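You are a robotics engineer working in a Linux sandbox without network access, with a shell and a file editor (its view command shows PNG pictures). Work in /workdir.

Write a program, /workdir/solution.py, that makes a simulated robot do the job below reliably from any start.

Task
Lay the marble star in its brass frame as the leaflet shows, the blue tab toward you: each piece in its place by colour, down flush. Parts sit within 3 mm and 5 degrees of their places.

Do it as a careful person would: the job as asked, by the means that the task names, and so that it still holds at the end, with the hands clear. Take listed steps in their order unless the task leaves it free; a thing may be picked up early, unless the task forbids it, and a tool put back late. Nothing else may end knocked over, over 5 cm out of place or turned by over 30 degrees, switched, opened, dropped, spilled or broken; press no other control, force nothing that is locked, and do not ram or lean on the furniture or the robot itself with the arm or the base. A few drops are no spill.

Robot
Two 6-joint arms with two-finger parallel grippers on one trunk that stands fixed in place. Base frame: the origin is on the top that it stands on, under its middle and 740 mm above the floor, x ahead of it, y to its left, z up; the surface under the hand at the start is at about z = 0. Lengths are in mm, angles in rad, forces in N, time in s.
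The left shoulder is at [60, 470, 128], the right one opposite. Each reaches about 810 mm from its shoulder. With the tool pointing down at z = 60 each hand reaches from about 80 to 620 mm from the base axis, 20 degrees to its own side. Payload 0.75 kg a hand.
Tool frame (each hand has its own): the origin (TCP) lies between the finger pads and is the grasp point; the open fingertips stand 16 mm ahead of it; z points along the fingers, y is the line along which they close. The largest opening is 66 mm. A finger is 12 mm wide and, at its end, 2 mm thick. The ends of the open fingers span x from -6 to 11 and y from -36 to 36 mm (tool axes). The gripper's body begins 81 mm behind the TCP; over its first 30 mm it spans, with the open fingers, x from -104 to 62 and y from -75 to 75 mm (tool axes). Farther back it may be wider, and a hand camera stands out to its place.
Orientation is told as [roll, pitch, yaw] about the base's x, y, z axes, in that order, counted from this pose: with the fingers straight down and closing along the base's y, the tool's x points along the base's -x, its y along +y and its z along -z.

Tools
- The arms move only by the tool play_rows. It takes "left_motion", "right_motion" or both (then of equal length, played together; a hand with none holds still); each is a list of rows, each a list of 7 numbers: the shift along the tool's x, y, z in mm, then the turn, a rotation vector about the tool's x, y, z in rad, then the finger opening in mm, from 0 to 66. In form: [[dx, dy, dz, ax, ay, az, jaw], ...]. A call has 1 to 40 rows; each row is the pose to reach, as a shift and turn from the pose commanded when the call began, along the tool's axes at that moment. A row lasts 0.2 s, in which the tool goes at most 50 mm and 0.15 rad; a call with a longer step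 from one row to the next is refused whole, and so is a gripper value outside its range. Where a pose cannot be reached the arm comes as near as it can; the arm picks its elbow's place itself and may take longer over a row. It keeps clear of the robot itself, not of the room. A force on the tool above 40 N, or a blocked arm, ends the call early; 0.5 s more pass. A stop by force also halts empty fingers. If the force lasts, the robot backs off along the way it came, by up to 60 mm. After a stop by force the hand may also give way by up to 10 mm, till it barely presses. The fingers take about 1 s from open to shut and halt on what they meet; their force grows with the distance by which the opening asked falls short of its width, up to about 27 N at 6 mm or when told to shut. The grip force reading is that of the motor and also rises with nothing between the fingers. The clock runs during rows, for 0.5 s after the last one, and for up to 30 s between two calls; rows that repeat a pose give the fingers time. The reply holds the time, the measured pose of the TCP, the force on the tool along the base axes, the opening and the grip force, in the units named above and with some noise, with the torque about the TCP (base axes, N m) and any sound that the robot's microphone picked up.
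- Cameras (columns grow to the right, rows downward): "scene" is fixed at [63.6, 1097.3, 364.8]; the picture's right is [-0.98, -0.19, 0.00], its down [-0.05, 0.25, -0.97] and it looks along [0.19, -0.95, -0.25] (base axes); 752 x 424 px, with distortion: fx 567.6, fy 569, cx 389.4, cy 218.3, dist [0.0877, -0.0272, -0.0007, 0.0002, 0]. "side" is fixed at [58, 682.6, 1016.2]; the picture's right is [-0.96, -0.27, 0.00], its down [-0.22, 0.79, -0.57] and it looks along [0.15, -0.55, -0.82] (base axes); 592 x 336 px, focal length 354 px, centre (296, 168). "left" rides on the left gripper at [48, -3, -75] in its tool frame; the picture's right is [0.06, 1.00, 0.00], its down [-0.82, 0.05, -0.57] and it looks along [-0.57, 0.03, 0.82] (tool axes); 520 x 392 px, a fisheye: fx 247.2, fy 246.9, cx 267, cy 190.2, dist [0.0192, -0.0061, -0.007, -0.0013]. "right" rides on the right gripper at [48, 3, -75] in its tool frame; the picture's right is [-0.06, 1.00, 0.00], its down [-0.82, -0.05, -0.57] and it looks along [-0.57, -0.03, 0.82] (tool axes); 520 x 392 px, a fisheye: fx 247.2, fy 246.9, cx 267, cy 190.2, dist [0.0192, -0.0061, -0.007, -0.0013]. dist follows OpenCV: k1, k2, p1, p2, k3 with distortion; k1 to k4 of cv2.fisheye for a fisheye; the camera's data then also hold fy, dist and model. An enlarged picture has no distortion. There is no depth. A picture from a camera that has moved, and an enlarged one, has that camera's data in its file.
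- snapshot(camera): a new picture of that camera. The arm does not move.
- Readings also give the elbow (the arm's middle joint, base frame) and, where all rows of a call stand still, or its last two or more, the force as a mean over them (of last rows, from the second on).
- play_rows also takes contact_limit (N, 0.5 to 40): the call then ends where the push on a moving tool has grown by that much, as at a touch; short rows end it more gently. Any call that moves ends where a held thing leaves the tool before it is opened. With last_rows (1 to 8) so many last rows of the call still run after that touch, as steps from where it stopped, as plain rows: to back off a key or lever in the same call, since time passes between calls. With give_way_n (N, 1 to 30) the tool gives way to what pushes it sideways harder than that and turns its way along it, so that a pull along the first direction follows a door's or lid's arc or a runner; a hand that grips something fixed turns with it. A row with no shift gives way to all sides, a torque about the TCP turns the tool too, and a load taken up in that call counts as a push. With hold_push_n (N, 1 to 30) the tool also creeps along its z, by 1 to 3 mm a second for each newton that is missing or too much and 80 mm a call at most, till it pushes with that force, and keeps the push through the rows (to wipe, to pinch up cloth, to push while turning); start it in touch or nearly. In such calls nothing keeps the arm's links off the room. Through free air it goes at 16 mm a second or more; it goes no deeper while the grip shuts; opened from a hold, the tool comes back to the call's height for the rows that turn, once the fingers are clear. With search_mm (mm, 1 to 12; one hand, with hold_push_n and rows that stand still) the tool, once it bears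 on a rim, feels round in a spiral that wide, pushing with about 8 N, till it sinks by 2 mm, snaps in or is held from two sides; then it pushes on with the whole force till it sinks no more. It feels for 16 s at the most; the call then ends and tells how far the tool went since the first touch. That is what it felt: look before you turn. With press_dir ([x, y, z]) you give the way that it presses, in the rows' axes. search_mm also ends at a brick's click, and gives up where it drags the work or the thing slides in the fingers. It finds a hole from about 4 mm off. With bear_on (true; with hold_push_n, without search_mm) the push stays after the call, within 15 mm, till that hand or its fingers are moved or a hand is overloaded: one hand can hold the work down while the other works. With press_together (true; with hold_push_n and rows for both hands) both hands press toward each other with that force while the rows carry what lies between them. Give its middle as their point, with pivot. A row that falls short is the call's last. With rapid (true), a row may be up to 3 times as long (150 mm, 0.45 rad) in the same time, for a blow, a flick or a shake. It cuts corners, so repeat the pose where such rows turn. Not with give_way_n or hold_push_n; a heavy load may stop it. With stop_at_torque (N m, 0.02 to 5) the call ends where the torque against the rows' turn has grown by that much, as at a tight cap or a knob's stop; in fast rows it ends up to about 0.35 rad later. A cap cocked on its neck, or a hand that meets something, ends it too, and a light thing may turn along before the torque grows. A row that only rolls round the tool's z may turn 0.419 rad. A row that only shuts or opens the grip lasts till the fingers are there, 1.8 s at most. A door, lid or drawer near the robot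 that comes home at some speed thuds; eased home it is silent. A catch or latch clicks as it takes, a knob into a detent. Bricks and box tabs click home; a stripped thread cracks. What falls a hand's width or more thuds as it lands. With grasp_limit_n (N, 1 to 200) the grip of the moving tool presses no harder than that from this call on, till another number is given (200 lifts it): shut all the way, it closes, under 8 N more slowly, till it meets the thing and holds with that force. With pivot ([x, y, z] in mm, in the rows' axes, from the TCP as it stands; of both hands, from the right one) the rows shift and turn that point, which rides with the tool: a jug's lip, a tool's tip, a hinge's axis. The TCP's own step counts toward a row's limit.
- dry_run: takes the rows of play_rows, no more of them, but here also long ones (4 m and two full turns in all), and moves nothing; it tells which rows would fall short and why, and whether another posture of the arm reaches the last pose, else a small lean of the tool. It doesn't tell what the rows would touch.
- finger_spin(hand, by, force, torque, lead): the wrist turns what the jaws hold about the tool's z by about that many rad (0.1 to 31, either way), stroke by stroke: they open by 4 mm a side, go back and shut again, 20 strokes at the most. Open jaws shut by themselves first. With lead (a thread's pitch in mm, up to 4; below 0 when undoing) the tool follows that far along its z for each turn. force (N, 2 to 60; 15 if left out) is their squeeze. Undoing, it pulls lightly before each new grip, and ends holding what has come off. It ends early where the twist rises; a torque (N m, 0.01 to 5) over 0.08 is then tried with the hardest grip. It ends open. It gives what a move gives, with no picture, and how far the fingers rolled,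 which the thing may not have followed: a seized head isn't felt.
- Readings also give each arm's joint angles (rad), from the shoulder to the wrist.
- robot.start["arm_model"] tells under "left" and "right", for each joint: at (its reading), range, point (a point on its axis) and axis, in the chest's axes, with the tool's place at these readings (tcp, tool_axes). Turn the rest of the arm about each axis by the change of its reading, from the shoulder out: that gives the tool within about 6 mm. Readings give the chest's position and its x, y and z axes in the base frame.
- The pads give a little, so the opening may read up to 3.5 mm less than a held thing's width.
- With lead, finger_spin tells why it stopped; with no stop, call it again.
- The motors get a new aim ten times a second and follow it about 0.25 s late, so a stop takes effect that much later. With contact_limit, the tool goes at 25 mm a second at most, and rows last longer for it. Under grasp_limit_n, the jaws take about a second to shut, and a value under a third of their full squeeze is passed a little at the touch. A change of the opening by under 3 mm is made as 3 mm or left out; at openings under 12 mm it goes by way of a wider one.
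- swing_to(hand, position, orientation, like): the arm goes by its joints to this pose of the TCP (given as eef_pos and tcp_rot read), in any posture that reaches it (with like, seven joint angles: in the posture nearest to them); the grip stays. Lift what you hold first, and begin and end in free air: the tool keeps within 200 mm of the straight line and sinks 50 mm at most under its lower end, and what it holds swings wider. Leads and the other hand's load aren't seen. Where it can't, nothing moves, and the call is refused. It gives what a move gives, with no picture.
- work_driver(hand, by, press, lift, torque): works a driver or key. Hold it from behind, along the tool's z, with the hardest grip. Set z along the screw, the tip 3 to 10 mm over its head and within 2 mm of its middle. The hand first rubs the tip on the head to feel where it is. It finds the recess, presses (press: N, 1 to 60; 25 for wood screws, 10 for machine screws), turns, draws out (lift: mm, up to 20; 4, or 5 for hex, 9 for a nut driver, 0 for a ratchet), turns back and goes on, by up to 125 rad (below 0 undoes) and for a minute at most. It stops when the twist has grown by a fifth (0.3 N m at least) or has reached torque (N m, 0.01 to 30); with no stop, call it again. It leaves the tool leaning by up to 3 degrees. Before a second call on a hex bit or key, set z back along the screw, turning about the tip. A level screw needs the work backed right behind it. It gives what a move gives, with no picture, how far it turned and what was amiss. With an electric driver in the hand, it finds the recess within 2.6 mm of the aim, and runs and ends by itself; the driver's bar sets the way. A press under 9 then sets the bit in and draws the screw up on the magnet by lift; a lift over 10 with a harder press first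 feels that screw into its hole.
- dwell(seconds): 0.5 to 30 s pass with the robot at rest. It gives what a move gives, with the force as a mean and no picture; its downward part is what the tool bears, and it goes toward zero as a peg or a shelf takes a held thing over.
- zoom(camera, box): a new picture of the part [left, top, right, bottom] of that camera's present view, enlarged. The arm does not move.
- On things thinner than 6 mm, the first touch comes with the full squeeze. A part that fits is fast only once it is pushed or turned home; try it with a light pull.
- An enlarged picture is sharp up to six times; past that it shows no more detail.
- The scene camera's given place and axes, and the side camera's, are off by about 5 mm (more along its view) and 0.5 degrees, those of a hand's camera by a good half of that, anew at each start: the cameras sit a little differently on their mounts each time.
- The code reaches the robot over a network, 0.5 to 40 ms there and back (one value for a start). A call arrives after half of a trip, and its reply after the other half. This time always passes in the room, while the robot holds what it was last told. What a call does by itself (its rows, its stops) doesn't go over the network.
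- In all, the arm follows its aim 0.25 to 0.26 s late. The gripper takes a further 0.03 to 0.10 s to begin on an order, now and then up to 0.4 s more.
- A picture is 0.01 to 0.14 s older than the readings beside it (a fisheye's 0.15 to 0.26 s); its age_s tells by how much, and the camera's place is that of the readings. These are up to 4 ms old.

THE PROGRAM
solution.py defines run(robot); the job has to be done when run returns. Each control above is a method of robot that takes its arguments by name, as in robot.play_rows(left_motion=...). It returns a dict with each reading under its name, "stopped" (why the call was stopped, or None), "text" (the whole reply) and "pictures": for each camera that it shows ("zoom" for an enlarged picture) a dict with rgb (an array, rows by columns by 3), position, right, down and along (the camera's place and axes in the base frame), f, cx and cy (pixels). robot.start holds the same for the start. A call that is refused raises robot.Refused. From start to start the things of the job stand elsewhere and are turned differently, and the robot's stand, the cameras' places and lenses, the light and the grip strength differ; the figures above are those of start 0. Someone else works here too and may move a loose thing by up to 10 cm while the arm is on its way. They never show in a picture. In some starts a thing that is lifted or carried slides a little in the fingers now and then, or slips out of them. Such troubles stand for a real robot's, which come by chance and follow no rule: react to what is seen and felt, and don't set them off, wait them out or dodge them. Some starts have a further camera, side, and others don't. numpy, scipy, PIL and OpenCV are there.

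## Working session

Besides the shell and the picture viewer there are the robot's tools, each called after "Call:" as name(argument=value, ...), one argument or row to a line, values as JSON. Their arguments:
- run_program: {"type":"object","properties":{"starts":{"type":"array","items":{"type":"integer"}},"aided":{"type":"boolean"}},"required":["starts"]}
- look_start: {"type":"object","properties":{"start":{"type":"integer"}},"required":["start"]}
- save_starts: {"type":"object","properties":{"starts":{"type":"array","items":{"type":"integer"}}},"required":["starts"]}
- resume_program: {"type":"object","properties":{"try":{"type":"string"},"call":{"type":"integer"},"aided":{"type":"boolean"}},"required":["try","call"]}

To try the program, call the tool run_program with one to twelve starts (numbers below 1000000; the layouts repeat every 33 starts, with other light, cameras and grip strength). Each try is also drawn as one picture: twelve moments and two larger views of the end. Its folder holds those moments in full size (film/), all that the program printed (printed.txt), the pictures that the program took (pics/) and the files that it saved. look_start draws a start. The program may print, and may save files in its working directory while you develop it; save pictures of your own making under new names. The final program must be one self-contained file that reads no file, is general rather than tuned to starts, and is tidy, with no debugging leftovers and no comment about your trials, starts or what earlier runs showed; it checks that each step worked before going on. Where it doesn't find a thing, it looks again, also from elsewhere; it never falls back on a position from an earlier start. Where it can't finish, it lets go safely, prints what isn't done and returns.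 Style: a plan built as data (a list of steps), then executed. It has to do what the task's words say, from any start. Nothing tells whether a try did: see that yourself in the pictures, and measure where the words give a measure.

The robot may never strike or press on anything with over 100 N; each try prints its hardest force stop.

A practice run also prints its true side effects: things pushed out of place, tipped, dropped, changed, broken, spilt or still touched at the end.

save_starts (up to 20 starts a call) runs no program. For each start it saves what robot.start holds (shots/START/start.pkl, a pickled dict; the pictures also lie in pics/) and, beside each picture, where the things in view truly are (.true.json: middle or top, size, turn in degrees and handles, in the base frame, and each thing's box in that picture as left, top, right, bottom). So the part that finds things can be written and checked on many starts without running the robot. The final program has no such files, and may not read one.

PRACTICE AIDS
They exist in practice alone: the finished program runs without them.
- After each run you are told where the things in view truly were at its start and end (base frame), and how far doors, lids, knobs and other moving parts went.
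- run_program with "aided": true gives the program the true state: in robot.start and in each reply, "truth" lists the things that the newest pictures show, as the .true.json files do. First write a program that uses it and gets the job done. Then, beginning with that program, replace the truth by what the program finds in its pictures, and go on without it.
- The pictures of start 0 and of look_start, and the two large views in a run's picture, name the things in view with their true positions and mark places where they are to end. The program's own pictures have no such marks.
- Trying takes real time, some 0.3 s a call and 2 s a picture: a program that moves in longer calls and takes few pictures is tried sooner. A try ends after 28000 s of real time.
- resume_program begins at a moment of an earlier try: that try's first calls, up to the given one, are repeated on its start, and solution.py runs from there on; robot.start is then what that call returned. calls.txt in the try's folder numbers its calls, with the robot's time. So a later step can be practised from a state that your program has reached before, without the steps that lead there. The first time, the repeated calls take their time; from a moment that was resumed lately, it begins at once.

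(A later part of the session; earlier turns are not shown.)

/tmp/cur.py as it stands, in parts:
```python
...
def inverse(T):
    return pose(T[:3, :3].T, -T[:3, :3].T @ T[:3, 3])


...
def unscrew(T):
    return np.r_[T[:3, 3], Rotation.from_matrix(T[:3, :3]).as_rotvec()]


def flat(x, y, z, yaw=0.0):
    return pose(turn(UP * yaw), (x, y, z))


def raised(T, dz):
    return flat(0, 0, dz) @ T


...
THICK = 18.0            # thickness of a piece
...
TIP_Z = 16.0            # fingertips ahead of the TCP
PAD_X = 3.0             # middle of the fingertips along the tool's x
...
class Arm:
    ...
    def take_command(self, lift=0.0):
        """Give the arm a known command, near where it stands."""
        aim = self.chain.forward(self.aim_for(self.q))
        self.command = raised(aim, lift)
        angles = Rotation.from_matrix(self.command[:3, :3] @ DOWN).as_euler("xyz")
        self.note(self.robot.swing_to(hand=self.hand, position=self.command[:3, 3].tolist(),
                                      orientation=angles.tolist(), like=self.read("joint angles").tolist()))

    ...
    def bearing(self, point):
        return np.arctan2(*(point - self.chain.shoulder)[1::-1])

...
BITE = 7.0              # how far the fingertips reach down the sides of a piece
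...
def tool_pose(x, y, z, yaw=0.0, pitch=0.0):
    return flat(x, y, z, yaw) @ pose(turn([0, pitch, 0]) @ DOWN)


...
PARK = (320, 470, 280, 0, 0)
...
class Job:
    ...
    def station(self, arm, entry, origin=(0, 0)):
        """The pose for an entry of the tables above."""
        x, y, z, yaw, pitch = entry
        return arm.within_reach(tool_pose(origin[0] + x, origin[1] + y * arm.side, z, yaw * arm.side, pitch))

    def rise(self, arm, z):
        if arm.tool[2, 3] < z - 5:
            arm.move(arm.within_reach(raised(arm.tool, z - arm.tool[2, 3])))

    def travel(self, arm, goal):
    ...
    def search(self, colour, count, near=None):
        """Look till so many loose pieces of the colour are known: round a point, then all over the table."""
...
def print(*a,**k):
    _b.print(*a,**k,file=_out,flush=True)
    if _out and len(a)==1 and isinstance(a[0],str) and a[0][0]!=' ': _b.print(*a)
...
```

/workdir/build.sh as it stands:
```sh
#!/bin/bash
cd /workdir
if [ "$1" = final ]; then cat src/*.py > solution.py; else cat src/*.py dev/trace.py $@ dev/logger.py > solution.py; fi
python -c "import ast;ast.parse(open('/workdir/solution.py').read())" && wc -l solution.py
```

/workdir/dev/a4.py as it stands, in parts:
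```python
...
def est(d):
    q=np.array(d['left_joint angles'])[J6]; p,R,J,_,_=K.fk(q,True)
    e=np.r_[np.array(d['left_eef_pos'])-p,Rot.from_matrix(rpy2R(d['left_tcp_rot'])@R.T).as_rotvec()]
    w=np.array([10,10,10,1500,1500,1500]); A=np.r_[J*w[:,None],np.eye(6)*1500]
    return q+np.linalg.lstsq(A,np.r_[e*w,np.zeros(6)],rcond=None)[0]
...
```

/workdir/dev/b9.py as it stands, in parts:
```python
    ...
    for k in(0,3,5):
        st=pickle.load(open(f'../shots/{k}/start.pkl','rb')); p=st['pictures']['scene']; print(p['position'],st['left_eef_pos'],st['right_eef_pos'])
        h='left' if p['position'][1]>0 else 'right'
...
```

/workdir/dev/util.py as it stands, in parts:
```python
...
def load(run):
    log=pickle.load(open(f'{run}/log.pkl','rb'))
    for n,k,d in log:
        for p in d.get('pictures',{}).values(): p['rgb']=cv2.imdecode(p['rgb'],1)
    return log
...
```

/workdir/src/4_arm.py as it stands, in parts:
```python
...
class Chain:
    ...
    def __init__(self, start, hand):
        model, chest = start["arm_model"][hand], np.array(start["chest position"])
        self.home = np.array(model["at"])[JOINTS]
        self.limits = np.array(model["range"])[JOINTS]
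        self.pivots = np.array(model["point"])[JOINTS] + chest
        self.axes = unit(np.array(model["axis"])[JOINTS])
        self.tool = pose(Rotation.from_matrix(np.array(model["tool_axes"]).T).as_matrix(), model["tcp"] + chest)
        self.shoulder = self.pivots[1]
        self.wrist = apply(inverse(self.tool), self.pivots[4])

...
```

```bash
cd /workdir && cat src/2_vision* 
```

```text
# ---------------------------------------------------------------- pictures and edge fitting

TIP_Z = 16.0            # fingertips ahead of the TCP
PAD_X = 3.0             # middle of the fingertips along the tool's x
OPEN = 66.0
WOOD = np.array([190.0, 155.0, 110.0])      # the table's colour once the white is balanced


class View:
    """A picture of a hand's fisheye camera, with the place from which it is believed to be taken."""

    def __init__(self, picture, camera, gains):
        self.picture, self.camera, self.gains = picture, camera, gains
        self.rgb = (picture["rgb"] * gains).astype(np.float32)
        self.focal = np.array([picture["f"], picture.get("fy", picture["f"])])
        self.centre = np.array([picture["cx"], picture["cy"]]) - 0.5
        self.hidden = np.ones(self.rgb.shape[:2], np.uint8)
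        self.hidden[2:-2, 2:-2] = 0
        v, u = np.indices(self.hidden.shape)
        self.hidden[np.hypot(u - self.centre[0], v - self.centre[1]) > 1.03 * self.focal[0]] = 1

    def pixels(self, X):
        x, y, z = np.moveaxis(apply(inverse(self.camera), X), -1, 0)
        r = np.hypot(x, y) + 1e-9
        angle = np.minimum(np.arctan2(r, z), 1.5)
        bent = angle * np.polyval([*self.picture["dist"][::-1], 1.0], angle ** 2)
        return np.stack([x, y], -1) * (bent / r)[..., None] * self.focal + self.centre

    def colours(self, uv):
        return sample(self.rgb, uv)

    def shows(self, uv):
        return sample(self.hidden, uv, cv2.INTER_NEAREST, 1) == 0

    def mask(self, corners, grow=0):
        """The pixels covered by the convex body with these corners."""
        mixed = corners[:, None] + (corners[None] - corners[:, None]) * np.array([0.25, 0.5])[:, None, None, None]
        hull = cv2.convexHull(self.pixels(mixed.reshape(-1, 3)).astype(np.float32))
        mask = cv2.fillConvexPoly(np.zeros_like(self.hidden), np.round(hull * 8).astype(np.int32), 1, shift=3)
        if grow:
            disc = cv2.getStructuringElement(cv2.MORPH_ELLIPSE, (2 * abs(grow) + 1,) * 2)
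            mask = cv2.dilate(mask, disc) if grow > 0 else cv2.erode(mask, disc)
        return mask

    def hide_fingers(self, tool, gap):
        for side in (1, -1):
            y = gap / 2
            blade = [[9, y, 16], [-2, y, 16], [9, y + 1, 16], [-17, y, -75], [20, y + 14, -28], [-17, y + 30, -75]]
            knuckle = [[17, y + 10, -20], [24, y + 36, -30], [24, 130, -50], [-17, 130, -75], [-17, y + 10, -75]]
            for part in (blade, knuckle):
                self.hidden |= self.mask(apply(tool, np.array(part) * [1, side, 1]), 3)
        self.hidden[int(0.89 * len(self.hidden)):] = 1


def sample(image, uv, method=cv2.INTER_LINEAR, outside=0):
    """The image's values at an array of pixel positions."""
    grid = np.asarray(uv, np.float32).reshape(-1, 2)
    padded = np.zeros((len(grid) // 1024 + 1, 1024, 2), np.float32)
    padded.reshape(-1, 2)[:len(grid)] = grid
    values = cv2.remap(image, padded, None, method, borderValue=outside)
    return values.reshape(-1, *image.shape[2:])[:len(grid)].reshape(np.shape(uv)[:-1] + image.shape[2:])


@dataclass
class Edges:
    """Points on a model's visible edges, in the model's axes."""
    points: np.ndarray
    along: np.ndarray
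    outward: np.ndarray
    kind: np.ndarray

    def __getitem__(self, keep):
        return Edges(self.points[keep], self.along[keep], self.outward[keep], self.kind[keep])

    def moved(self, T):
        return Edges(apply(T, self.points), self.along @ T[:3, :3].T, self.outward @ T[:3, :3].T, self.kind)

    @staticmethod
    def line(a, b, outward, kind, count, margin):
        points = a + (b - a) * np.linspace(margin, 1 - margin, count)[:, None]
        return Edges(points, np.tile(unit(b - a), (count, 1)), np.tile(outward, (count, 1)), np.full(count, kind))

    @staticmethod
    def join(parts):
        return Edges(*(np.concatenate(column) for column in zip(*(vars(part).values() for part in parts))))


@dataclass
class Fit:
    pose: np.ndarray
    support: float = 0.0        # share of the visible edge points that lie on edges of the picture
    count: int = 0              # number of those points
    merit: float = -np.inf      # how closely they lie there, less the strain against the prior


def match_edges(view, T, edges, radius, feature):
    """Search across each edge point for the sharpest drop of feature(colour profiles, kinds)."""
    world = apply(T, edges.points)
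    uv = view.pixels(world)
    along = unit(view.pixels(world + 0.1 * edges.along @ T[:3, :3].T) - uv)
    across = along[:, ::-1] * [1, -1]
    across *= np.sign(((view.pixels(world + 0.1 * edges.outward @ T[:3, :3].T) - uv) * across).sum(1))[:, None]
    offsets = np.arange(-radius - 1.5, radius + 1.6, 0.5)
    lines = uv[:, None] + offsets[:, None] * across[:, None]
    profiles = np.mean([view.colours(lines + k * along[:, None]) for k in (-1.5, 0, 1.5)], 0)
    values = feature(profiles, edges.kind)
    drop, offsets = values[:, :-4] - values[:, 4:], offsets[2:-2]
    before, here, after = drop[:, :-2], drop[:, 1:-1], drop[:, 2:]
    usable = view.shows(lines[:, 3:-3])
    score = here * ((here >= before) & (here >= after) & usable) * np.exp(-0.5 * (offsets[1:-1] / radius) ** 2)
    rows, best = np.arange(len(uv)), score.argmax(1)
    a, b, c = before[rows, best], here[rows, best], after[rows, best]
    shift = offsets[best + 1] + 0.25 * (a - c) / np.minimum(a - 2 * b + c, -1e-6)
    visible = view.shows(uv)
    return uv + across * np.clip(shift, -radius, radius)[:, None], across, visible, visible & (score[rows, best] > 5)


def fit_pose(view, T, model, feature, radii, prior, sigmas):
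    """Move pose T till the edges model(T) lie on the picture's, held near the prior pose by the sigmas.

    Blur shifts each kind of edge by a fraction of a pixel; these shifts are fitted along with the pose.
    """
    fit = Fit(T)
    for radius in radii:
        edges = model(T)
        found, across, visible, matched = match_edges(view, T, edges, radius, feature)
        if matched.sum() < 8:
            return Fit(T)
        edges, found, across = edges[matched], found[matched], across[matched]
        kinds = (edges.kind[:, None] == np.unique(edges.kind)).astype(float)
        stiffness = np.r_[1 / np.asarray(sigmas, float), np.full(kinds.shape[1], 1 / 0.3)] ** 2
        blur = np.zeros(kinds.shape[1])

        def miss(T):
            return ((view.pixels(apply(T, edges.points)) - found) * across).sum(1) + kinds @ blur

        for _ in range(4):
            r = miss(T)
            J = np.c_[np.stack([(miss(T @ screw(d)) - r) / 1e-4 for d in 1e-4 * np.eye(6)], 1), kinds]
            weight = 1 / (1 + (r / (0.25 * radius)) ** 2) / (0.4 * radius) ** 2
            H = J.T @ (J * weight[:, None])
            gradient = J.T @ (r * weight) + stiffness * np.r_[unscrew(inverse(prior) @ T), blur]
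            change = -np.linalg.solve(H + np.diag(stiffness), gradient)
            T, blur = T @ screw(change[:6]), blur + change[6:]
        count = int((abs(miss(T)) < 0.9).sum())
        strain = stiffness @ np.r_[unscrew(inverse(prior) @ T), blur] ** 2
        fit = Fit(T, count / visible.sum(), count, np.exp(-0.5 * (miss(T) / 0.4) ** 2).sum() - 0.5 * strain)
    return fit


def darkness(profiles, kinds):
    return -profiles.mean(-1)


def fit_fingers(view, tool, gap):
    """The tool's pose as the outlines of its fingertips show it."""
    parts = []
    for side in (1, -1):
        near, far, root, back = np.array([[8.7, 0, 16], [-1.8, 0, 16], [-9.4, 0, -30], [17.3, 10.6, -20]])
        for a, b, outward, count in ((near, far, [0, -1, 0], 6), (far, root, [-0.3, -1, 0], 16),
                                     (near, back, [1, 0, 0], 16)):
            a, b = ((v + [0, gap / 2, 0]) * [1, side, 1] for v in (a, b))
            parts.append(Edges.line(a, b, np.array(outward) * [1.0, side, 1], 0, count, 1 / count))
    lens = inverse(tool) @ view.camera
    edges = Edges.join(parts).moved(inverse(lens))
    fit = fit_pose(view, view.camera, lambda T: edges, darkness, (14, 10, 6, 4, 2, 2), view.camera,
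                   [2, 2, 4, 0.005, 0.005, 0.005])
    fit.pose = fit.pose @ inverse(lens)
    return fit


# ---------------------------------------------------------------- seeing the frame

# Mixes of red, green and blue that are higher inside an edge than outside, by the kind of edge.
EDGE_KINDS = {"strip top": (1, 0, -1), "strip foot": (1, 0, -1), "white": (0, 0, 1),
              "green": (-1.3, 1, 0.5), "black": (-1, -0.3, 0.7), "red": (0.7, -1.5, 0.8), "yellow": (0.6, 0.6, -0.5)}
KIND = {name: number for number, name in enumerate(EDGE_KINDS)}


def frame_feature(profiles, kinds):
    return (profiles * np.array(list(EDGE_KINDS.values()))[kinds][:, None]).sum(-1)


def frame_edges(eye, laid, count=9):
    """The frame's edges that show from the point eye; laid maps the filled pockets to their colours."""
    solids = [(inset(cell.polygon, 0.9), "white") for cell in BORDER]
    solids += [(inset(cell.polygon, 1.7), colour) for cell, colour in laid.items()]

    def sight_line(X, z):
        return X + (eye - X) * ((z - X[:, 2:]) / (eye[2] - X[:, 2:]))

    walls, tops = [], []
    for cell in POCKETS:
        if cell in laid:
            continue
        hole = inset(cell.polygon, STRIP_HALF)
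        for a, b, n in zip(hole, np.roll(hole, -1, 0), at_height(normals(hole), 0)):
            slope = (eye[:2] - a) @ n[:2] / eye[2]
            if 0 < slope < 1.1:
                z, other, kind = STRIP_TOP - 0.3, -THICK, "strip top"
            elif slope < -0.3:
                z, other, kind = -THICK + 0.1, STRIP_TOP, "strip foot"
            else:
                continue
            line = Edges.line(at_height(a, z), at_height(b, z), -n, KIND[kind], count, 0.1)
            walls.append(line[depth_in(hole, sight_line(line.points, other) - 2 * n) > 1.5])
    if walls:
        walls = Edges.join(walls)
        above = sight_line(walls.points, 0)
        tops.append(walls[np.max([depth_in(solid, above) for solid, _ in solids], 0) < -0.7])
    for solid, colour in solids:
        for a, b, n in zip(solid, np.roll(solid, -1, 0), at_height(normals(solid), 0)):
            if (eye[:2] - a) @ n[:2] < 0.1 * eye[2]:
                tops.append(Edges.line(at_height(a, 0), at_height(b, 0), n, KIND[colour],
                                       count if colour == "white" else count // 2, 0.15))
    return Edges.join(tops)


def fit_frame(view, guess, laid, radii=(6, 4, 2, 2), sigmas=(4, 4, 3, 0.02, 0.02, 0.02)):
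    def model(T):
        return frame_edges((inverse(T) @ view.camera)[:3, 3], laid)

    return fit_pose(view, guess, model, frame_feature, radii, guess, sigmas)


class TopView:
    """A picture laid out on the level z, on a grid of the table."""
    STEP = 2.0

    def __init__(self, view, z, low=(-60, -680), high=(780, 680)):
        eye = view.camera[:3, 3]
        reach = 1.5 * (eye[2] - z)
        axes = [np.arange(max(a, middle - reach), min(b, middle + reach), self.STEP)
                for a, b, middle in zip(low, high, eye)]
        self.points = at_height(np.stack(np.meshgrid(*axes, indexing="ij"), -1), z)
        uv = view.pixels(self.points)
        self.rgb = view.colours(uv)
        self.seen = view.shows(uv) & (np.linalg.norm((self.points - eye)[..., :2], axis=-1) < reach)

    @classmethod
    def stencil(cls, polygons, yaw, reach):
        """The cells of a square patch of the grid that lie in the polygons, turned about its middle."""
        axis = np.arange(-int(reach / cls.STEP), int(reach / cls.STEP) + 1) * cls.STEP
        grid = np.stack(np.meshgrid(axis, axis, indexing="ij"), -1) @ turn(UP * yaw)[:2, :2]
        return np.any([depth_in(polygon, grid) > 0 for polygon in polygons], 0).astype(np.float32)

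    @staticmethod
    def mean(values, stencil):
        return cv2.filter2D(values.astype(np.float32), -1, stencil / stencil.sum(), borderType=cv2.BORDER_CONSTANT)


def find_frame(view, laid):
    """Look for the ring of white marble round the pockets anywhere on the table; the blue tab gives its turn."""
    top = TopView(view, FLUSH_Z)
    blue = top.rgb[..., 2] / np.median(top.rgb[top.seen][:, 2])
    light = np.clip(blue - 1, -0.5, 0.6) * top.seen
    border = [cell.polygon for cell in BORDER]
    rest = [cell.polygon for cell in POCKETS]
    best = []
    for yaw in np.linspace(-EIGHTH / 2, EIGHTH / 2, 10, endpoint=False):
        score = top.mean(light, top.stencil(border, yaw, 150)) - top.mean(light, top.stencil(rest, yaw, 150))
        best.append((score.max(), flat(*top.points.reshape(-1, 3)[score.argmax()], yaw)))
    guess = max(best, key=lambda entry: entry[0])[1]
    tab = at_height(np.stack(np.meshgrid(np.linspace(-152, -138, 5), np.linspace(-18, 18, 9)), -1), -15)

    def blueness(T):
        uv = view.pixels(apply(T, tab))
        return np.mean(view.shows(uv) & (view.colours(uv) @ [-1.3, 0, 1] > 0))

    def turned(T):
        return max((T @ flat(0, 0, 0, k * EIGHTH) for k in range(8)), key=blueness)

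    fit = fit_frame(view, turned(guess), laid, (8, 6, 5, 4, 3, 2, 2), (15, 15, 15, 0.08, 0.08, 0.08))
    frame = turned(fit.pose)
    return frame if fit.support > 0.6 and fit.count > 120 and blueness(frame) > 0.15 else None


def white_balance(views):
    """Gains that bring the bare table in these views to its usual colour."""
    tops = [TopView(view, 0, (100, -520), (600, 520)) for view in views]
    return views[0].gains * WOOD / np.median(np.concatenate([top.rgb[top.seen] for top in tops]), 0)
```

```bash
cd /workdir && cat src/3_pieces*; cat dev/trace.py dev/logger.py dev/rp.py dev/util.py dev/ed.py dev/c6.py; ls runs dev
```

```text
# ---------------------------------------------------------------- seeing the pieces


TOP_EDGE, FOOT_EDGE = -BEVEL, BEVEL - THICK


def outline_edges(shape, eye, levels=(TOP_EDGE, FOOT_EDGE)):
    """A piece's edges as seen from the point eye; levels picks the edges of the sides that face it."""
    parts = []
    for a, b, n in zip(shape.outline, np.roll(shape.outline, -1, 0), normals(shape.outline)):
        breadth = THICK * ((eye[:2] - a) @ n) / (eye @ eye)      # the angle under which the side shows
        for z in [TOP_EDGE] if breadth < 0 else [-THICK / 2] if breadth < 0.008 else levels:
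            parts.append(Edges.line(at_height(a, z), at_height(b, z), at_height(n, 0), 0, 20, 0.07))
    return Edges.join(parts)


def colour_bins(rgb):
    r, g, b = np.moveaxis(np.log(np.maximum(rgb, 0) + 20), -1, 0)
    features = np.stack([(r + g + b - 9) / 8.5, (r - g + 0.9) / 2.0, (g - b + 0.5) / 2.0], -1)
    return np.clip(features * 32, 0, 31).astype(int)


def likeness(view, inside, outside):
    """A function that tells how much a colour belongs to the pixels inside rather than outside, 0 to 100."""
    def histogram(mask):
        counts = np.zeros((32, 32, 32))
        np.add.at(counts, tuple(colour_bins(view.rgb[(mask > 0) & (view.hidden == 0)]).T), 1)
        return gaussian_filter(counts, (1.5, 0.6, 0.6)) / max(1, counts.sum())

    own, other = histogram(inside), histogram(outside)
    table = 100 * own / (own + other + 2e-4)
    return lambda rgb: table[tuple(np.moveaxis(colour_bins(rgb), -1, 0))]


def contrast(profiles, kinds):
    half = profiles.shape[1] // 2
    way = unit(profiles[:, :half - 2].mean(1) - profiles[:, half + 3:].mean(1))
    return (profiles * way[:, None]).sum(-1)


def fit_piece(view, shape, guess, sigmas, slack=4.0, axes=None):
    """Fit a piece, starting up to slack mm off: first by its colour, then by its sharp edges.

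    A polished side shows the piece's colour or mirrors the surroundings, so both cases are tried.
    The sigmas hold along the given axes, or else along the piece's own.
    """
    axes = guess if axes is None else axes
    piece = inverse(axes) @ guess
    scale = view.focal[0] / np.linalg.norm(view.camera[:3, 3] - guess[:3, 3])

    def model(*levels):
        return lambda T: outline_edges(shape, (inverse(T @ piece) @ view.camera)[:3, 3], levels).moved(piece)

    def attempt(level):
        T = axes
        for reach in (max(4, round(slack * scale)), 3):
            body, rim = apply(T @ piece, shape.corners), reach // 2 + 1
            like = likeness(view, view.mask(apply(T, model(level)(T).points[::3]), -min(rim, round(7 * scale))),
                            view.mask(body, 2 * reach + 4) - view.mask(body, rim))
            T = fit_pose(view, T, model(level), lambda profiles, kinds: like(profiles),
                         (reach, reach, 0.6 * reach + 1), axes, sigmas).pose
        return fit_pose(view, T, model(TOP_EDGE, FOOT_EDGE), contrast, (2, 1.5), axes, sigmas)

    fit = max(attempt(TOP_EDGE), attempt(FOOT_EDGE), key=lambda fit: fit.merit)
    fit.pose = fit.pose @ piece
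    return fit


def colour_tests(rgb):
    """For each colour of marble, where it shows."""
    r, g, b = np.moveaxis(rgb, -1, 0)
    green = (g - r > 0.08 * g + 4) & (g > b + 3)
    return {"green": green,
            "black": (b > 0.76 * r) & (g < 145) & ~green,
            "yellow": (g - b > 0.2 * g + 33) & (r > g - 5) & (r - g < 1.1 * (g - b)),
            "red": (r - g > 0.22 * r + 5) & (g - b < 0.5 * (r - g))}


@dataclass(eq=False)
class Piece:
    colour: str
    pose: np.ndarray
    merit: float = 0.0

    @property
    def shape(self):
        return SHAPES[self.colour]

    @property
    def place(self):
        return apply(self.pose, [0, 0, -THICK / 2])


def match_shape(top, shape, matching, known, least):
    """Level poses at which the shape covers the matching cells of a top view, the best first."""
    inside, outside = np.where(matching, 1, -1) * known, matching * known
    yaws = np.arange(0, shape.period, np.pi / 16)
    scores = []
    for yaw in yaws:
        ring = top.stencil([inset(shape.outline, -13)], yaw, 70) - top.stencil([inset(shape.outline, -5)], yaw, 70)
        scores.append(top.mean(inside, top.stencil([shape.outline], yaw, 50)) - top.mean(outside, ring))
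    score, found = np.max(scores, 0), []
    while score.max() > least:
        cell = np.unravel_index(score.argmax(), score.shape)
        found.append(flat(*top.points[cell], yaws[np.argmax([layer[cell] for layer in scores])]))
        score[np.linalg.norm(top.points - top.points[cell], axis=-1) < 32] = -1
    return found


def coverage(view, piece):
    """The share of the piece's top that shows its colour."""
    spots = np.concatenate([np.linspace(0.15, 0.85, 5)[:, None] * corner for k in np.linspace(0, 1, 4, endpoint=False)
                            for corner in (1 - k) * piece.shape.outline + k * np.roll(piece.shape.outline, 1, 0)])
    uv = view.pixels(apply(piece.pose, at_height(spots, 0)))
    return float(np.mean(colour_tests(view.colours(uv))[piece.colour] & view.shows(uv)))


def on_wood(view, piece):
    """Whether it is mostly the table that shows round the piece."""
    ring = inset(piece.shape.outline, -16)
    uv = view.pixels(apply(piece.pose, at_height(np.linspace(ring, np.roll(ring, 1, 0), 10), -THICK / 2)))
    r, g, b = view.colours(uv)[view.shows(uv)].T
    return np.sum((r - b > 0.22 * r) & (g - b > 0.7 * (r - g))) > 0.55 * len(r)


def in_plain_view(view, piece):
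    sight = view.camera[:3, 3] - piece.place
    return unit(sight)[2] > 0.75 and bool(view.shows(view.pixels(apply(piece.pose, 1.3 * piece.shape.corners))).all())


def stands_out(view, piece):
    """Whether the piece's outline holds another colour than its surroundings, even if glare has paled it."""
    body = apply(piece.pose, piece.shape.corners)
    inside, outside = view.mask(body, -2), view.mask(body, 12) - view.mask(body, 4)
    inside, outside = (view.rgb[(mask > 0) & (view.hidden == 0)] for mask in (inside, outside))
    if min(len(inside), len(outside)) < 50:
        return False
    return np.mean(np.linalg.norm(unit(inside) - unit(np.median(outside, 0)), axis=1) > 0.05) > 0.5


def find_pieces(view, bare):
    """The pieces that lie flat on the table; bare(points) tells where nothing else stands."""
    top = TopView(view, THICK - 4)
    known, pieces = top.seen & bare(top.points), []
    for colour, matching in colour_tests(top.rgb).items():
        for guess in match_shape(top, SHAPES[colour], matching, known, 0.45):
            fit = fit_piece(view, SHAPES[colour], raised(guess, 4), [6, 6, 2, 0.01, 0.01, 0.15], 8)
            piece = Piece(colour, fit.pose, fit.merit)
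            if fit.support > 0.6 and fit.count > 40 and coverage(view, piece) > 0.55 and on_wood(view, piece):
                pieces.append(piece)
    return pieces


# ---------------------------------------------------------------- reading the leaflet

SHEET = np.array([[-210.0, 0], [210, 0], [210, 297], [-210, 297]])      # x to the right, y up the sheet
SHEET_LEAN = 0.5
DRAWINGS = np.array([[-150, 192], [-25, 75], [126, 68.5]])      # the three dark ones; the last is from above
DRAWING_SCALE = 0.362
STEP_ICONS = np.array([[-14, 254], [85, 255], [185, 255], [-115, 124]])


def sheet_pose(x, y, yaw):
    return flat(x, y, 5, yaw) @ pose(turn([0, SHEET_LEAN, 0]) @ [[0, 0, -1], [-1, 0, 0], [0, 1, 0]])


def find_leaflet(view, frame):
    """The pose of the leaflet that stands behind the frame: a white sheet with dark drawings."""
    ring = np.stack([np.cos(np.arange(8) * EIGHTH), np.sin(np.arange(8) * EIGHTH)], 1)
    ink = (DRAWINGS[:, None] + 25 * ring).reshape(-1, 2)
    paper = (DRAWINGS[1:, None] + 66 * ring[[0, 1, 3, 4, 5, 7]]).reshape(-1, 2)
    along = np.linspace(-190, 190, 12)
    foot, table = (np.stack([along, np.full(12, v)], 1) for v in (8, -14))
    shifts = at_height(np.stack(np.meshgrid(np.arange(120, 300, 6), np.arange(-150, 150, 8)), -1).reshape(-1, 2), 0)
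    best = []
    for yaw in np.linspace(-0.3, 0.3, 13):
        T = sheet_pose(*frame[:2, 3], yaw)
        score = sum(sign * view.colours(view.pixels(apply(T, at_height(spots, 0)) + shifts[:, None]))[..., 2].mean(1)
                    for spots, sign in ((paper, 1), (ink, -1), (foot, 0.5), (table, -0.5)))
        best.append((score.max(), flat(*shifts[score.argmax()]) @ T))
    guess = max(best, key=lambda entry: entry[0])[1]
    edges = Edges.join([Edges.line(*at_height(np.array([a, b, n]), 0), 0, 40, 0.02)
                        for a, b, n in zip(SHEET, np.roll(SHEET, -1, 0), normals(SHEET))])
    fit = fit_pose(view, guess, lambda T: edges, lambda profiles, kinds: profiles[..., 2], (10, 8, 6, 4, 2, 2), guess,
                   [10, 10, 10, 0.02, 0.04, 0.02])
    return fit.pose if fit.support > 0.6 and fit.count > 50 else None


def read_leaflet(view, sheet):
    """The colours in the order of the leaflet's steps and the colour of each pocket, or None if unreadable."""
    def colour_at(spot):
        uv = view.pixels(apply(sheet, at_height(spot + np.mgrid[-2:3, -2:3].reshape(2, -1).T, 0)))
        shares = {colour: np.mean(shows & view.shows(uv)) for colour, shows in colour_tests(view.colours(uv)).items()}
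        return max(shares, key=shares.get) if max(shares.values()) > 0.5 else None

    pattern = {cell: colour_at(DRAWINGS[2] + DRAWING_SCALE * cell.pose[1::-1, 3] * [-1, 1]) for cell in POCKETS}
    order = [colour_at(spot) for spot in STEP_ICONS]
    unread = [colour for colour in SHAPES if colour not in order]
    if len(unread) == 1:
        order = [colour or unread[0] for colour in order]
    complete = all([c for cell, c in pattern.items() if cell.shape is shape].count(colour) == 4
                   for colour, shape in SHAPES.items())
    return (order, pattern) if complete and set(order) == set(SHAPES) else None




# ---- dev only
np.set_printoptions(suppress=True,precision=2,linewidth=200)
import builtins as _b
_out=open('trace.txt','w') if __name__!='P' else None
def print(*a,**k):
    _b.print(*a,**k,file=_out,flush=True)
    if _out and len(a)==1 and isinstance(a[0],str) and a[0][0]!=' ': _b.print(*a)
def _d6(T): return unscrew(T)*[1,1,1,57.3,57.3,57.3]
def _wrap(cls,name,before=None,after=None):
    f=getattr(cls,name)
    def g(self,*a,**k):
        c=before(self,*a,**k) if before else None
        r=f(self,*a,**k)
        if after: after(self,r,c,*a,**k)
        return r
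    setattr(cls,name,g)
_last={}
def _keep(name):
    f=globals()[name]
    def g(*a,**k):
        r=f(*a,**k); _last[name]=r; _last.setdefault(name+'s',[]).append(r); return r
    globals()[name]=g
_keep('fit_piece'); _keep('fit_frame')
def _now(j):
    a=j.arms[0]; return 't=%.0f #%d'%(max(x.reply['t'] for x in j.arms),vars(a.robot).get('i',len(a.robot.log)-1))
def _prep(j,r,c):
    print('frame',_d6(j.scene.frame),'sheet',j.scene.sheet[:3,3],_now(j))
    print('loose',len(j.scene.loose),' '.join('%s(%.0f,%.0f)'%(p.colour[0],*p.place[:2]) for p in sorted(j.scene.loose,key=lambda p:p.colour)))
_wrap(Job,'prepare',after=_prep)
_wrap(Job,'lay',before=lambda j,s:print('==',s,POCKETS.index(s.pocket),_now(j)))
def _pk0(j,r):
    print(' pick',r.arm.hand,r.piece.colour,r.piece.place,'lean %.2f cost %.1f'%(tilt_of(r.grip),r.cost),'to',r.target[:3,3],_now(j)); return r.piece.pose.copy()
_wrap(Job,'pick',before=_pk0,after=lambda j,_,c,r:print('  took: moved',_d6(inverse(c)@r.piece.pose)[[0,1,2,5]],'gap',j.arm.gap))
def _h0(j,v): _last['fit_pieces']=[]
def _h1(j,r,c,v):
    fs=_last['fit_pieces']; b=max(fs,key=lambda f:f.merit)
    print('   held',_d6(inverse(PADS)@j.held.pose@j.grip@PADS),'sup %.2f/%d n%d'%(b.support,b.count,len(fs)),end=' ' if _last.get('target') is not None else '\n')
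_wrap(Job,'sight_held',_h0,_h1)
def _i0(j,t): _last['target']=inverse(j.scene.frame)@t
def _i1(j,r,c,t): _last['target']=None
_wrap(Job,'insert',_i0,_i1)
_wrap(Job,'free_hand',before=lambda j:_last.update(target=None))
def _sp(j,r,c,v,*a,**k):
    f=_last['fit_frame']; _last['frame']=r
    if j.held is not None and _last.get('target') is not None:
        T=inverse(r@_last['target'])@j.arm.tool@j.held.pose; cs=apply(T,at_height(j.held.shape.outline,-THICK))
        print('| frame %.2f/%d'%(f.support,f.count),'miss %.2f level %.1f'%(-depth_in(j.held.shape.outline,cs).min(),cs[:,2].mean()),_d6(T)[3:],'F',j.arm.read('ft_force'),_now(j))
_wrap(Job,'sight_pockets',after=_sp)
def _cs(j,r,c,s,*a):
    f=_last['fit_piece']; print('  seat',r,_d6(inverse(_last['frame']@s.pocket.pose)@f.pose),'%.2f/%d'%(f.support,f.count),'frame %.2f'%_last['fit_frame'].support,_now(j))
_wrap(Job,'check_seat',after=_cs)
_wrap(Job,'search',before=lambda j,*a:print(' search',a,_now(j)))
_wrap(Job,'put_down',before=lambda j,s:print(' put down',s[:3,3],_now(j)))
def _rv(j,r,c,*a):
    gone=[p for p in c if p not in j.loose]; new=[p for p in j.loose if p not in c]
    if gone or new: print('  review: gone',[(p.colour,p.place.round()) for p in gone],'new',[(p.colour,p.place.round()) for p in new])
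_wrap(Scene,'review',before=lambda j,*a:list(j.loose),after=_rv)
_wrap(Job,'slide',before=lambda j,r:print(' slide',r.arm.hand,r.piece.place,'tilt %.2f cost %.1f'%(tilt_of(r.grip),r.cost),'to',r.target[:3,3],_now(j)))
def _mv(a,r,c,*T,**k):
    if k.get('push'): print('  pressed',_d6(inverse(T[-1])@a.tool),'dz %.1f'%(a.tool[2,3]-T[-1][2,3]),a.read('ft_force')); _last['pressed']=1
_wrap(Arm,'move',after=_mv)
def _sp2(j,r,c,*a):
    if _last.pop('pressed',0) and j.held is None: print('  felt %.1f'%apply(inverse(r),fingertip(j.arm.tool))[2],'%.2f/%d'%(_last['fit_frame'].support,_last['fit_frame'].count))
_wrap(Job,'sight_pockets',after=_sp2)
_wrap(Job,'check_seat',before=lambda j,*a:_last.pop('pressed',0))


# ---- dev only
import pickle as _pk, time as _time, traceback as _tb
class _Logger:
    def __init__(s, robot):
        s._r=robot; s.start=robot.start; s.Refused=robot.Refused
        s.log=[('start',{},s._pack(robot.start))]; s.t0=_time.time()
    def _pack(s,r,pics=True):
        d={k:v for k,v in r.items() if k!='pictures'}
        d['pictures']={c:{**p,'rgb':cv2.imencode('.png',np.array(p['rgb']))[1]} for c,p in r.get('pictures',{}).items()} if pics else {}
        return d
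    def __getattr__(s,name):
        def f(**k):
            try: r=getattr(s._r,name)(**k)
            except s.Refused as e:
                s.log.append((name,k,{'refused':str(e)})); print('REFUSED',name,e); raise
            s.log.append((name,k,s._pack(r,name in('snapshot','zoom')))); return r
        return f
_run=run
def run(robot):
    L=_Logger(robot)
    try: _run(L)
    finally:
        _pk.dump(L.log,open('log.pkl','wb')); print('wall %.0f s'%(_time.time()-L.t0))
# replay a run with its own code (default) or with the current sources (cur)
from replay import *
def current():
    src=''.join(open(f).read() for f in sorted(glob.glob('/workdir/src/*.py'))+['/workdir/dev/trace.py'])
    m=types.ModuleType('P'); sys.modules['P']=m; open('/tmp/cur.py','w').write(src); exec(compile(src,'/tmp/cur.py','exec'),m.__dict__); return m
if __name__=='__main__':
    P=current(); r=Replay(load(sys.argv[1]))
    try: P.run(r)
    except Done: print('end of log')
import sys,glob,pickle,types,numpy as np,cv2
np.set_printoptions(suppress=True,linewidth=200,precision=2)
def lib():
    m=types.ModuleType('S'); sys.modules['S']=m
    exec(compile(''.join(open(f).read() for f in sorted(glob.glob('/workdir/src/*.py'))),'/workdir/solution.py','exec'),m.__dict__); return m
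S=lib()
def load(run):
    log=pickle.load(open(f'{run}/log.pkl','rb'))
    for n,k,d in log:
        for p in d.get('pictures',{}).values(): p['rgb']=cv2.imdecode(p['rgb'],1)
    return log
class Fake:
    def __init__(s,log): s.start=log[0][2]
def shots(run):
    log=load(run); arms={h:S.Arm(Fake(log),h) for h in('left','right')}
    return log,arms,[(h,tag,log[i][2]['pictures'][h],q,qc) for h,tag,i,q,qc in pickle.load(open(f'{run}/meta.pkl','rb'))]
def view(a,p,q,gap=66):
    v=S.View(p,a.tool_at(q)@a.mount,a.gains); v.hide_fingers(a.tool_at(q),gap); return v
def tile(ims,cols,name='z',scale=1):
    h=max(i.shape[0] for i in ims);w=max(i.shape[1] for i in ims); rows=-(-len(ims)//cols)
    W=np.zeros((rows*h,cols*w,3),np.uint8)
    for k,i in enumerate(ims): W[k//cols*h:k//cols*h+i.shape[0],k%cols*w:k%cols*w+i.shape[1]]=np.clip(i,0,255)
    if scale!=1: W=cv2.resize(W,None,fx=scale,fy=scale,interpolation=cv2.INTER_AREA if scale<1 else cv2.INTER_CUBIC)
    cv2.imwrite(f'/workdir/view/{name}.png',W[...,::-1])
def calibrated(run,verbose=False):
    log,arms,sh=shots(run); sights=[]
    for h,a in arms.items():
        ms=[]
        for hh,tag,p,q,qc in sh:
            if hh==h and tag in('survey','frame'):
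                v=S.View(p,a.tool_at(q)@a.read_mount,a.gains); f=S.fit_fingers(v,a.tool_at(q),66)
                ms.append(S.unscrew(S.inverse(a.read_mount)@S.inverse(f.pose)@v.camera))
        a.mount=a.finger_mount=a.read_mount@S.screw(np.median(ms,0))
        a.gains=S.white_balance([view(a,p,q) for hh,tag,p,q,qc in sh if hh==h and tag=='survey'])
        if verbose: print(h,'mount',np.median(ms,0)*[1,1,1,57,57,57],np.std(ms,0)*[1,1,1,57,57,57])
        for hh,tag,p,q,qc in sh:
            if hh!=h or tag not in('frame','calib'): continue
            v=view(a,p,q)
            if tag=='frame':
                f=S.find_frame(v); own=[]
            else:
                f=S.fit_frame(v,F,{},(12,8,6,4,2,2),(8,8,8,.04,.04,.04))
            own.append(S.Sighting(a,q,S.inverse(v.camera)@f.pose))
            F,r=S.calibrate(own)
            if verbose: print('  ',tag,round(f.support,2),f.count,S.unscrew(F),end=';')
        sights+=own
    F,r=S.calibrate(sights)
    if verbose:
        print('\nframe',S.unscrew(F),'rms',np.sqrt((r**2).mean(0)))
        for h,a in arms.items(): print(h,'off',np.degrees(a.offsets),'stand',S.unscrew(a.stand)*[1,1,1,57,57,57],'gains',a.gains)
    return log,arms,sh,F
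def true_pose(t):
    col=t['name'].split()[0]; sh=S.SHAPES[col]
    return col,sh,S.flat(t['centre'][0],t['centre'][1],t['centre'][2]+9,np.radians(t['yaw'])+(np.pi/4 if sh is S.SQUARE else 0))
def draw(im,v,T,edges,col=(255,0,255),k=1):
    for u in v.pixels(S.apply(T,edges.points)):
        cv2.circle(im,tuple(np.round(((u+.5)*k-.5)*8).astype(int)),6,col,-1,cv2.LINE_AA,3)
def crop(v,T,sh,size=200,guess=None):
    uv=v.pixels(S.apply(T,sh.corners)); c=(uv.min(0)+uv.max(0))/2; r=(uv.max(0)-uv.min(0)).max()*.65+4; k=size/(2*r)
    M=np.array([[k,0,size/2-k*c[0]],[0,k,size/2-k*c[1]]]); im=cv2.warpAffine(np.clip(v.rgb,0,255).astype(np.uint8),M,(size,size),flags=cv2.INTER_CUBIC)
    for P,col in((guess,(0,255,255)),(T,(255,0,255))):
        if P is None: continue
        e=S.outline_edges(sh,(S.inverse(P)@v.camera)[:3,3]); uv=v.pixels(S.apply(P,e.points))
        for u in uv[v.shows(uv)]: cv2.circle(im,tuple(np.round((M[:,:2]@u+M[:,2])*8).astype(int)),5,col,-1,cv2.LINE_AA,3)
    return im
def sub(f,a,b):
    f='/workdir/'+f; s=open(f).read(); assert s.count(a)==1,(f,a,s.count(a)); open(f,'w').write(s.replace(a,b))
def between(f,a,b,new):
    f='/workdir/'+f; s=open(f).read(); assert s.count(a)==1,(f,a,s.count(a)); i=s.index(a); j=s.index(b,i+1) if b else len(s); open(f,'w').write(s[:i]+new+s[j:])
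from rp import *
run=sys.argv[1]; P=current(); P.print=lambda *a,**k:None; rec=[]; cur={}
s0=P.Arm.settle
def settle(a,tool,rows=24,free=True):
    q0=a.q.copy(); s0(a,tool,rows,free); q=a.joints_for(tool)
    cur.update(hand=a.hand,free=free,rows=rows,err=a.tool[:3,3]-tool[:3,3],dq=(a.q-q)*1e3,drift=a.drift*1e3,F=a.read('ft_force'),reach=a.reach_for(tool),i=a.robot.i,q=q,q0=q0,qc=a.chain.solve(a.command,a.q),qe=a.q.copy())
    if rows==16: rec.append(dict(cur))
P.Arm.settle=settle
p0=P.Job.sight_pockets
def sp(j,v,fr):
    r=p0(j,v,fr)
    if j.held is not None:
        T=P.inverse(r@P._last['target'])@j.arm.tool@j.held.pose; cs=P.apply(T,P.at_height(j.held.shape.outline,-18))
        rec.append(dict(cur,miss=-P.depth_in(j.held.shape.outline,cs).min(),level=cs[:,2].mean(),off=(r@P._last['target'])[:3,:3]@cs.mean(0),colour=j.held.colour,L=r,sup=P._last['fit_frame'].support,cnt=P._last['fit_frame'].count))
    return r
P.Job.sight_pockets=sp
try: P.run(Replay(load(run)))
except Done: pass
pickle.dump(rec,open(run+'/rec.pkl','wb'))
dev:
a1.py
a2.py
a3.py
a4.py
a5.py
a6.py
a7.py
a8.py
a9.py
b1.py
b10.py
b11.py
b12.py
b13.py
b14.py
b15.py
b16.py
b2.py
b3.py
b4.py
b5.py
b6.py
b7.py
b8.py
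b9.py
base.py
c1.py
c2.py
c2a.txt
c2b.txt
c3.py
c4.py
c5.py
c6.py
cam.py
collect.py
cov.py
d10.pkl
d14.pkl
d18.pkl
d20.pkl
d21.pkl
d31.pkl
d5.pkl
d6.pkl
ed.py
exp1.py
exp2.py
exp3.py
exp4.py
frames.pkl
held.pkl
kin.py
logger.py
replay.py
rp.py
sights.pkl
sq.sh
trace.py
trk0.py
util.py

runs:
003_start0
004_start0
005_start0
006_start0
007_start0
008_start1
008_start2
009_start0
009_start2
010_start10
010_start14
010_start18
010_start20
010_start21
010_start31
010_start5
010_start6
011_start1
011_start2
012_start14
012_start2
013_start11
013_start19
013_start3
013_start4
013_start5
013_start7
013_start8
013_start9
```

```bash
cd /workdir && cat runs/013_start9/trace.txt | cut -c1-220 | tail -50; cat dev/replay.py; ls runs/013_start9 runs/013_start9/pics | head -40
```

```text
frame [346.76  69.55  30.     0.     0.    -0.08] sheet [514.67  55.56   4.18] t=90 #63
loose 16 b(213,-362) b(477,-284) b(195,-270) b(316,437) g(526,446) g(390,-146) g(211,276) g(202,472) r(445,362) r(293,-250) r(574,338) r(257,-161) y(94,172) y(136,-96) y(599,-226) y(419,287)
== green diamond at 22 degrees 0 t=90 #63
 pick left green [211.32 276.29   9.01] lean 0.00 cost 0.1 to [391.17  87.87  30.  ] t=90 #63
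  took: moved [-4.1   0.86 -0.97 -0.23] gap 32.9
   held [-0.26  0.16 -1.03 -0.06 -0.37 -0.11] sup 1.00/83 n1    held [-0.17  0.17 -1.5  -0.04  0.5   0.05] sup 0.93/77 n1 | frame 0.99/203 miss 0.42 level 9.3 [-0.23 -0.76 -0.14] F [ 0.5  0.1 -0.2] t=142 #75
   held [ 0.01  0.13 -1.55  0.19  0.18  0.03] sup 0.93/77 n1 | frame 1.00/201 miss 2.15 level 1.8 [0.52 0.31 0.02] F [ 4.7 -6.   1.1] t=148 #77
   held [-0.21  0.18 -1.35  0.12 -0.13 -0.01] sup 0.90/75 n1 | frame 0.98/179 miss 0.46 level -3.2 [0.11 0.36 0.03] F [ 6.3 -7.2 -0.8] t=154 #79
   held [-0.05  0.09 -1.3   0.05 -0.55 -0.03] sup 0.95/79 n1 | frame 0.98/180 miss 0.74 level -7.8 [ 0.36  0.53 -0.06] F [ 6.6 -8.   0.4] t=160 #81
  pressed [ 0.23  1.17 -0.89 -0.24  0.28  0.03] dz 0.9 [ 3.  -4.2 13.8]
  felt -0.2 0.97/163
  seat True [ 0.15 -0.4  -0.49 -5.08 -1.41 -0.1 ] 0.99/99 frame 0.97 t=168 #88
== green diamond at 112 degrees 2 t=168 #88
 pick left green [202.21 472.16   8.68] lean 0.00 cost 0.0 to [328.44 113.96  30.  ] t=169 #89
green diamond at 112 degrees: the fingers missed the piece
 pick left green [201.58 471.39   8.1 ] lean 0.00 cost 0.0 to [328.44 113.96  30.  ] t=179 #96
green diamond at 112 degrees: the fingers missed the piece
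 pick left green [201.62 471.15   8.3 ] lean 0.00 cost 0.0 to [328.44 113.96  30.  ] t=187 #104
green diamond at 112 degrees: the fingers missed the piece
 pick left green [201.52 470.97   8.32] lean 0.00 cost 0.0 to [328.44 113.96  30.  ] t=195 #112
green diamond at 112 degrees: the fingers missed the piece
 pick left green [200.72 470.94   7.36] lean 0.00 cost 0.0 to [328.44 113.96  30.  ] t=205 #120
green diamond at 112 degrees: the fingers missed the piece
 pick left green [201.51 471.13   8.3 ] lean 0.00 cost 0.0 to [328.44 113.96  30.  ] t=214 #127
green diamond at 112 degrees: the fingers missed the piece
 pick left green [201.58 471.13   8.01] lean 0.00 cost 0.0 to [328.44 113.96  30.  ] t=224 #134
green diamond at 112 degrees: the fingers missed the piece
 pick left green [200.75 471.23   8.15] lean 0.00 cost 0.0 to [328.44 113.96  30.  ] t=233 #141
green diamond at 112 degrees: the fingers missed the piece
 pick left green [200.94 471.11   7.97] lean 0.00 cost 0.0 to [328.44 113.96  30.  ] t=243 #148
green diamond at 112 degrees: the fingers missed the piece
 pick left green [201.5  470.99   8.36] lean 0.00 cost 0.0 to [328.44 113.96  30.  ] t=253 #155
green diamond at 112 degrees: the fingers missed the piece
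Stopped: the green diamond at 112 degrees could not be laid
Not done: green diamond at 112 degrees, green diamond at 292 degrees, green diamond at 202 degrees, black diamond at 68 degrees, black diamond at 338 degrees, black diamond at 158 degrees, black diamond at 247 degrees, y
wall 282 s
from util import *
class Done(Exception): pass
class Replay:
    class Refused(Exception): pass
    def __init__(s,log): s.log=log; s.start=log[0][2]; s.i=0
    def __getattr__(s,name):
        def f(**k):
            s.i+=1
            if s.i>=len(s.log): raise Done()
            n,kk,d=s.log[s.i]
            assert n==name,(s.i,n,name)
            if 'refused' in d: raise s.Refused(d['refused'])
            return d
        return f
def program(run):
    src=open(f'{run}/solution.py').read().split('# ---- dev only')[0]
    m=types.ModuleType('P'); sys.modules['P']=m; exec(compile(src,f'{run}/solution.py','exec'),m.__dict__); return m
runs/013_start9:
calls.txt
film
film.png
log.pkl
pics
printed.txt
rec.pkl
solution.py
trace.txt

runs/013_start9/pics:
000_left.json
000_left.png
000_right.json
000_right.png
000_scene.json
000_scene.png
000_side.json
000_side.png
010_left.json
010_left.png
012_left.json
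012_left.png
014_left.json
014_left.png
017_left.json
017_left.png
019_left.json
019_left.png
021_left.json
021_left.png
023_left.json
023_left.png
026_left.json
026_left.png
028_left.json
028_left.png
031_left.json
031_left.png
```

```bash
cd /workdir/dev && cat > c7.py <<'E'
from util import *
log=load('../runs/013_start9')
for i in range(86,100):
    n,k,d=log[i]
    if 't' in d:
        print(i,n,d['t'],d['left_eef_pos'],d['left_tcp_rot'],d['left_joint angles'],d['left_finger_gap'],d['left_ft_force'],d['stopped'])
        print('     ',d['text'][:400].replace('\n',' | ') if 'short' in d['text'] or 'reach' in d['text'] else '')
    else: print(i,n)
print(log[0][2]['arm_model']['left']['range'])
E
python c7.py
```

```text
86 play_rows 166.3 [399.2, 90.0, 46.0] [0.018, -0.005, -0.087] [0.848, 0.63, 0.0, 1.244, -0.017, 1.276, 0.766] 0.0 [3.0, -4.2, 13.8] None
      
87 snapshot
88 play_rows 167.6 [400.6, 88.7, 79.8] [0.019, -0.005, -0.085] [0.848, 0.606, 0.0, 1.171, -0.017, 1.375, 0.766] 0.0 [0.2, 0.1, -6.7] None
      
89 play_rows 169.3 [400.8, 88.3, 81.5] [0.02, -0.005, -0.084] [0.848, 0.604, 0.0, 1.168, -0.017, 1.379, 0.768] 66.0 [8.0, -9.8, -3.6] None
      
90 play_rows 173.0 [203.2, 471.3, 80.8] [0.021, -0.005, -0.253] [0.016, -0.642, 0.0, 2.637, -0.021, 1.138, -0.229] 66.0 [7.9, -1.3, -0.1] None
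      
91 snapshot
92 play_rows 174.6 [202.3, 472.0, 42.5] [0.009, 0.01, -0.248] [0.002, -0.529, 0.0, 2.721, -0.012, 0.956, -0.239] 48.1 [-0.6, -2.1, 5.1] None
      
93 snapshot
94 play_rows 175.6 [201.3, 470.8, 41.4] [0.002, 0.012, -0.25] [0.0, -0.525, 0.0, 2.724, -0.007, 0.956, -0.246] 48.1 [0.2, -1.3, 4.6] None
      t: 175.6 | left_eef_pos: [201.3, 470.8, 41.4] | left_tcp_rot: [0.002, 0.012, -0.25] | left_ft_force: [0.2, -1.3, 4.6] | left_torque: [0.05, 0.2, -0.04] | left_finger_gap: 48.1 | left_grip_force: 0.1 | left_joint angles: [0.0, -0.525, 0.0, 2.724, -0.007, 0.956, -0.246] | left_elbow: [-39.0, 470.1, 417.0] | left hand out of reach, approached as far as the arm can: row 1 (row 1: the arm would meet the robot's body; sh
95 play_rows 177.2 [201.0, 470.7, 41.0] [0.0, 0.014, -0.249] [-0.002, -0.524, 0.0, 2.724, -0.003, 0.956, -0.248] 0.0 [2.1, 0.9, 3.2] None
      
96 play_rows 178.9 [200.8, 470.7, 40.9] [0.0, 0.016, -0.249] [-0.002, -0.524, 0.0, 2.724, -0.003, 0.956, -0.248] 66.0 [1.3, 0.1, 2.5] None
      
97 play_rows 180.1 [197.9, 470.9, 92.9] [-0.003, 0.03, -0.243] [-0.002, -0.654, 0.0, 2.599, -0.003, 1.227, -0.244] 66.0 [1.4, -0.8, -7.6] None
      
98 play_rows 181.0 [199.8, 472.9, 91.1] [0.005, 0.028, -0.245] [-0.003, -0.646, 0.0, 2.602, -0.014, 1.211, -0.244] 66.0 [-0.1, -1.3, 4.4] None
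      
99 snapshot
[[-3.05433, 3.05433], [-1.81514, 1.22173], [0.0, 0.0], [0.03491, 3.10669], [-3.05433, 3.05433], [-1.8326, 2.19911], [-3.05433, 3.05433]]
```

```bash
cd /workdir/dev && cat > c7.py <<'E'
from util import *
import re
log=load('../runs/013_start9')
print(log[94][2]['text'][:1500])
print([k for k in log[94][2]])
for run in sorted(glob.glob('../runs/01[1-9]*')):
    log=pickle.load(open(run+'/log.pkl','rb'))
    for i,(n,k,d) in enumerate(log):
        t=d.get('text','')
        m=re.search(r'(left|right) hand out of reach.{0,140}',t)
        if m and 'start9' not in run: print(run[8:],i,d[m.group(1)+'_eef_pos'],m.group(0)[48:])
E
python c7.py | cut -c1-900 | head -50
```

```text
t: 175.6
left_eef_pos: [201.3, 470.8, 41.4]
left_tcp_rot: [0.002, 0.012, -0.25]
left_ft_force: [0.2, -1.3, 4.6]
left_torque: [0.05, 0.2, -0.04]
left_finger_gap: 48.1
left_grip_force: 0.1
left_joint angles: [0.0, -0.525, 0.0, 2.724, -0.007, 0.956, -0.246]
left_elbow: [-39.0, 470.1, 417.0]
left hand out of reach, approached as far as the arm can: row 1 (row 1: the arm would meet the robot's body; short by 6.0 mm and 0.035 rad)
right_eef_pos: [318.0, -471.4, 281.9]
right_tcp_rot: [-0.033, -0.024, -0.011]
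right_ft_force: [0.9, 0.1, 0.2]
right_torque: [0.05, -0.02, 0.0]
right_finger_gap: 66.0
right_grip_force: 0.0
right_joint angles: [0.021, -0.335, 0.0, 1.735, -0.035, 1.719, 0.026]
right_elbow: [18.0, -471.0, 430.8]
left joints allow a turn about the tool's z of: [0.0, -0.349]
chest position: [0.1, -0.0, 128.0]
chest axes: [[1.0, 0.0, 0.0], [0.0, 1.0, 0.0], [0.0, 0.0, 1.0]]
['stopped', 'text', 't', 'left_eef_pos', 'left_tcp_rot', 'left_ft_force', 'left_torque', 'left_finger_gap', 'left_grip_force', 'left_joint angles', 'left_elbow', 'left hand out of reach, approached as far as the arm can', 'right_eef_pos', 'right_tcp_rot', 'right_ft_force', 'right_torque', 'right_finger_gap', 'right_grip_force', 'right_joint angles', 'right_elbow', "left joints allow a turn about the tool's z of", 'chest position', 'chest axes', 'pictures']
013_start7 102 [211.6, 382.9, 30.8]  arm can: row 5 (row 5: the arm would meet the robot's body; short by 5.0 mm and 0.017 rad)
```

```bash
cd /workdir && cat > dev/exp5.py <<'E'

def run(robot):
    job=Job(robot); arm=job.arms[0]; out=[]
    for a in job.arms:
        a.take_command(); job.rise(a,PARK[2]); job.travel(a,job.station(a,PARK)); job.arm=None
    def dry(tools):
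        rows=[[*unscrew(inverse(arm.command)@T).tolist(),48.] for T in tools]
        try: r=robot.dry_run(left_motion=rows)
        except robot.Refused as e: return 'REFUSED '+str(e)
        return r['text']
    sh=arm.chain.shoulder
    for centre,bs,rs in ((sh[:2],(0,-0.8,-1.5),np.arange(240,95,-5)),((0,0),(0,0.8,1.4),np.arange(240,65,-6))):
      for b in bs:
        for rel in np.arange(-5,6)*np.pi/6:
            for lean in (0,.3,-.3,.55,-.55):
                if b==-0.8 and abs(lean)>0: continue
                tools=[]
                for r in rs:
                    p=np.array(centre)+r*np.array([np.cos(b),np.sin(b)])
                    tools.append(tool_pose(*p,THICK+4*abs(lean)-BITE,arm.bearing(np.r_[p,0])+rel,lean)@flat(-PAD_X,0,-TIP_Z))
                t=dry([raised(tools[0],80)]+tools); out.append((tuple(centre),b,rel,lean,rs,tools,t))
                if len(out) in(1,30): _b.print(t)
    import pickle; pickle.dump(out,open('dry.pkl','wb'))
E
./build.sh dev/exp5.py
```

```text
1669 solution.py
```

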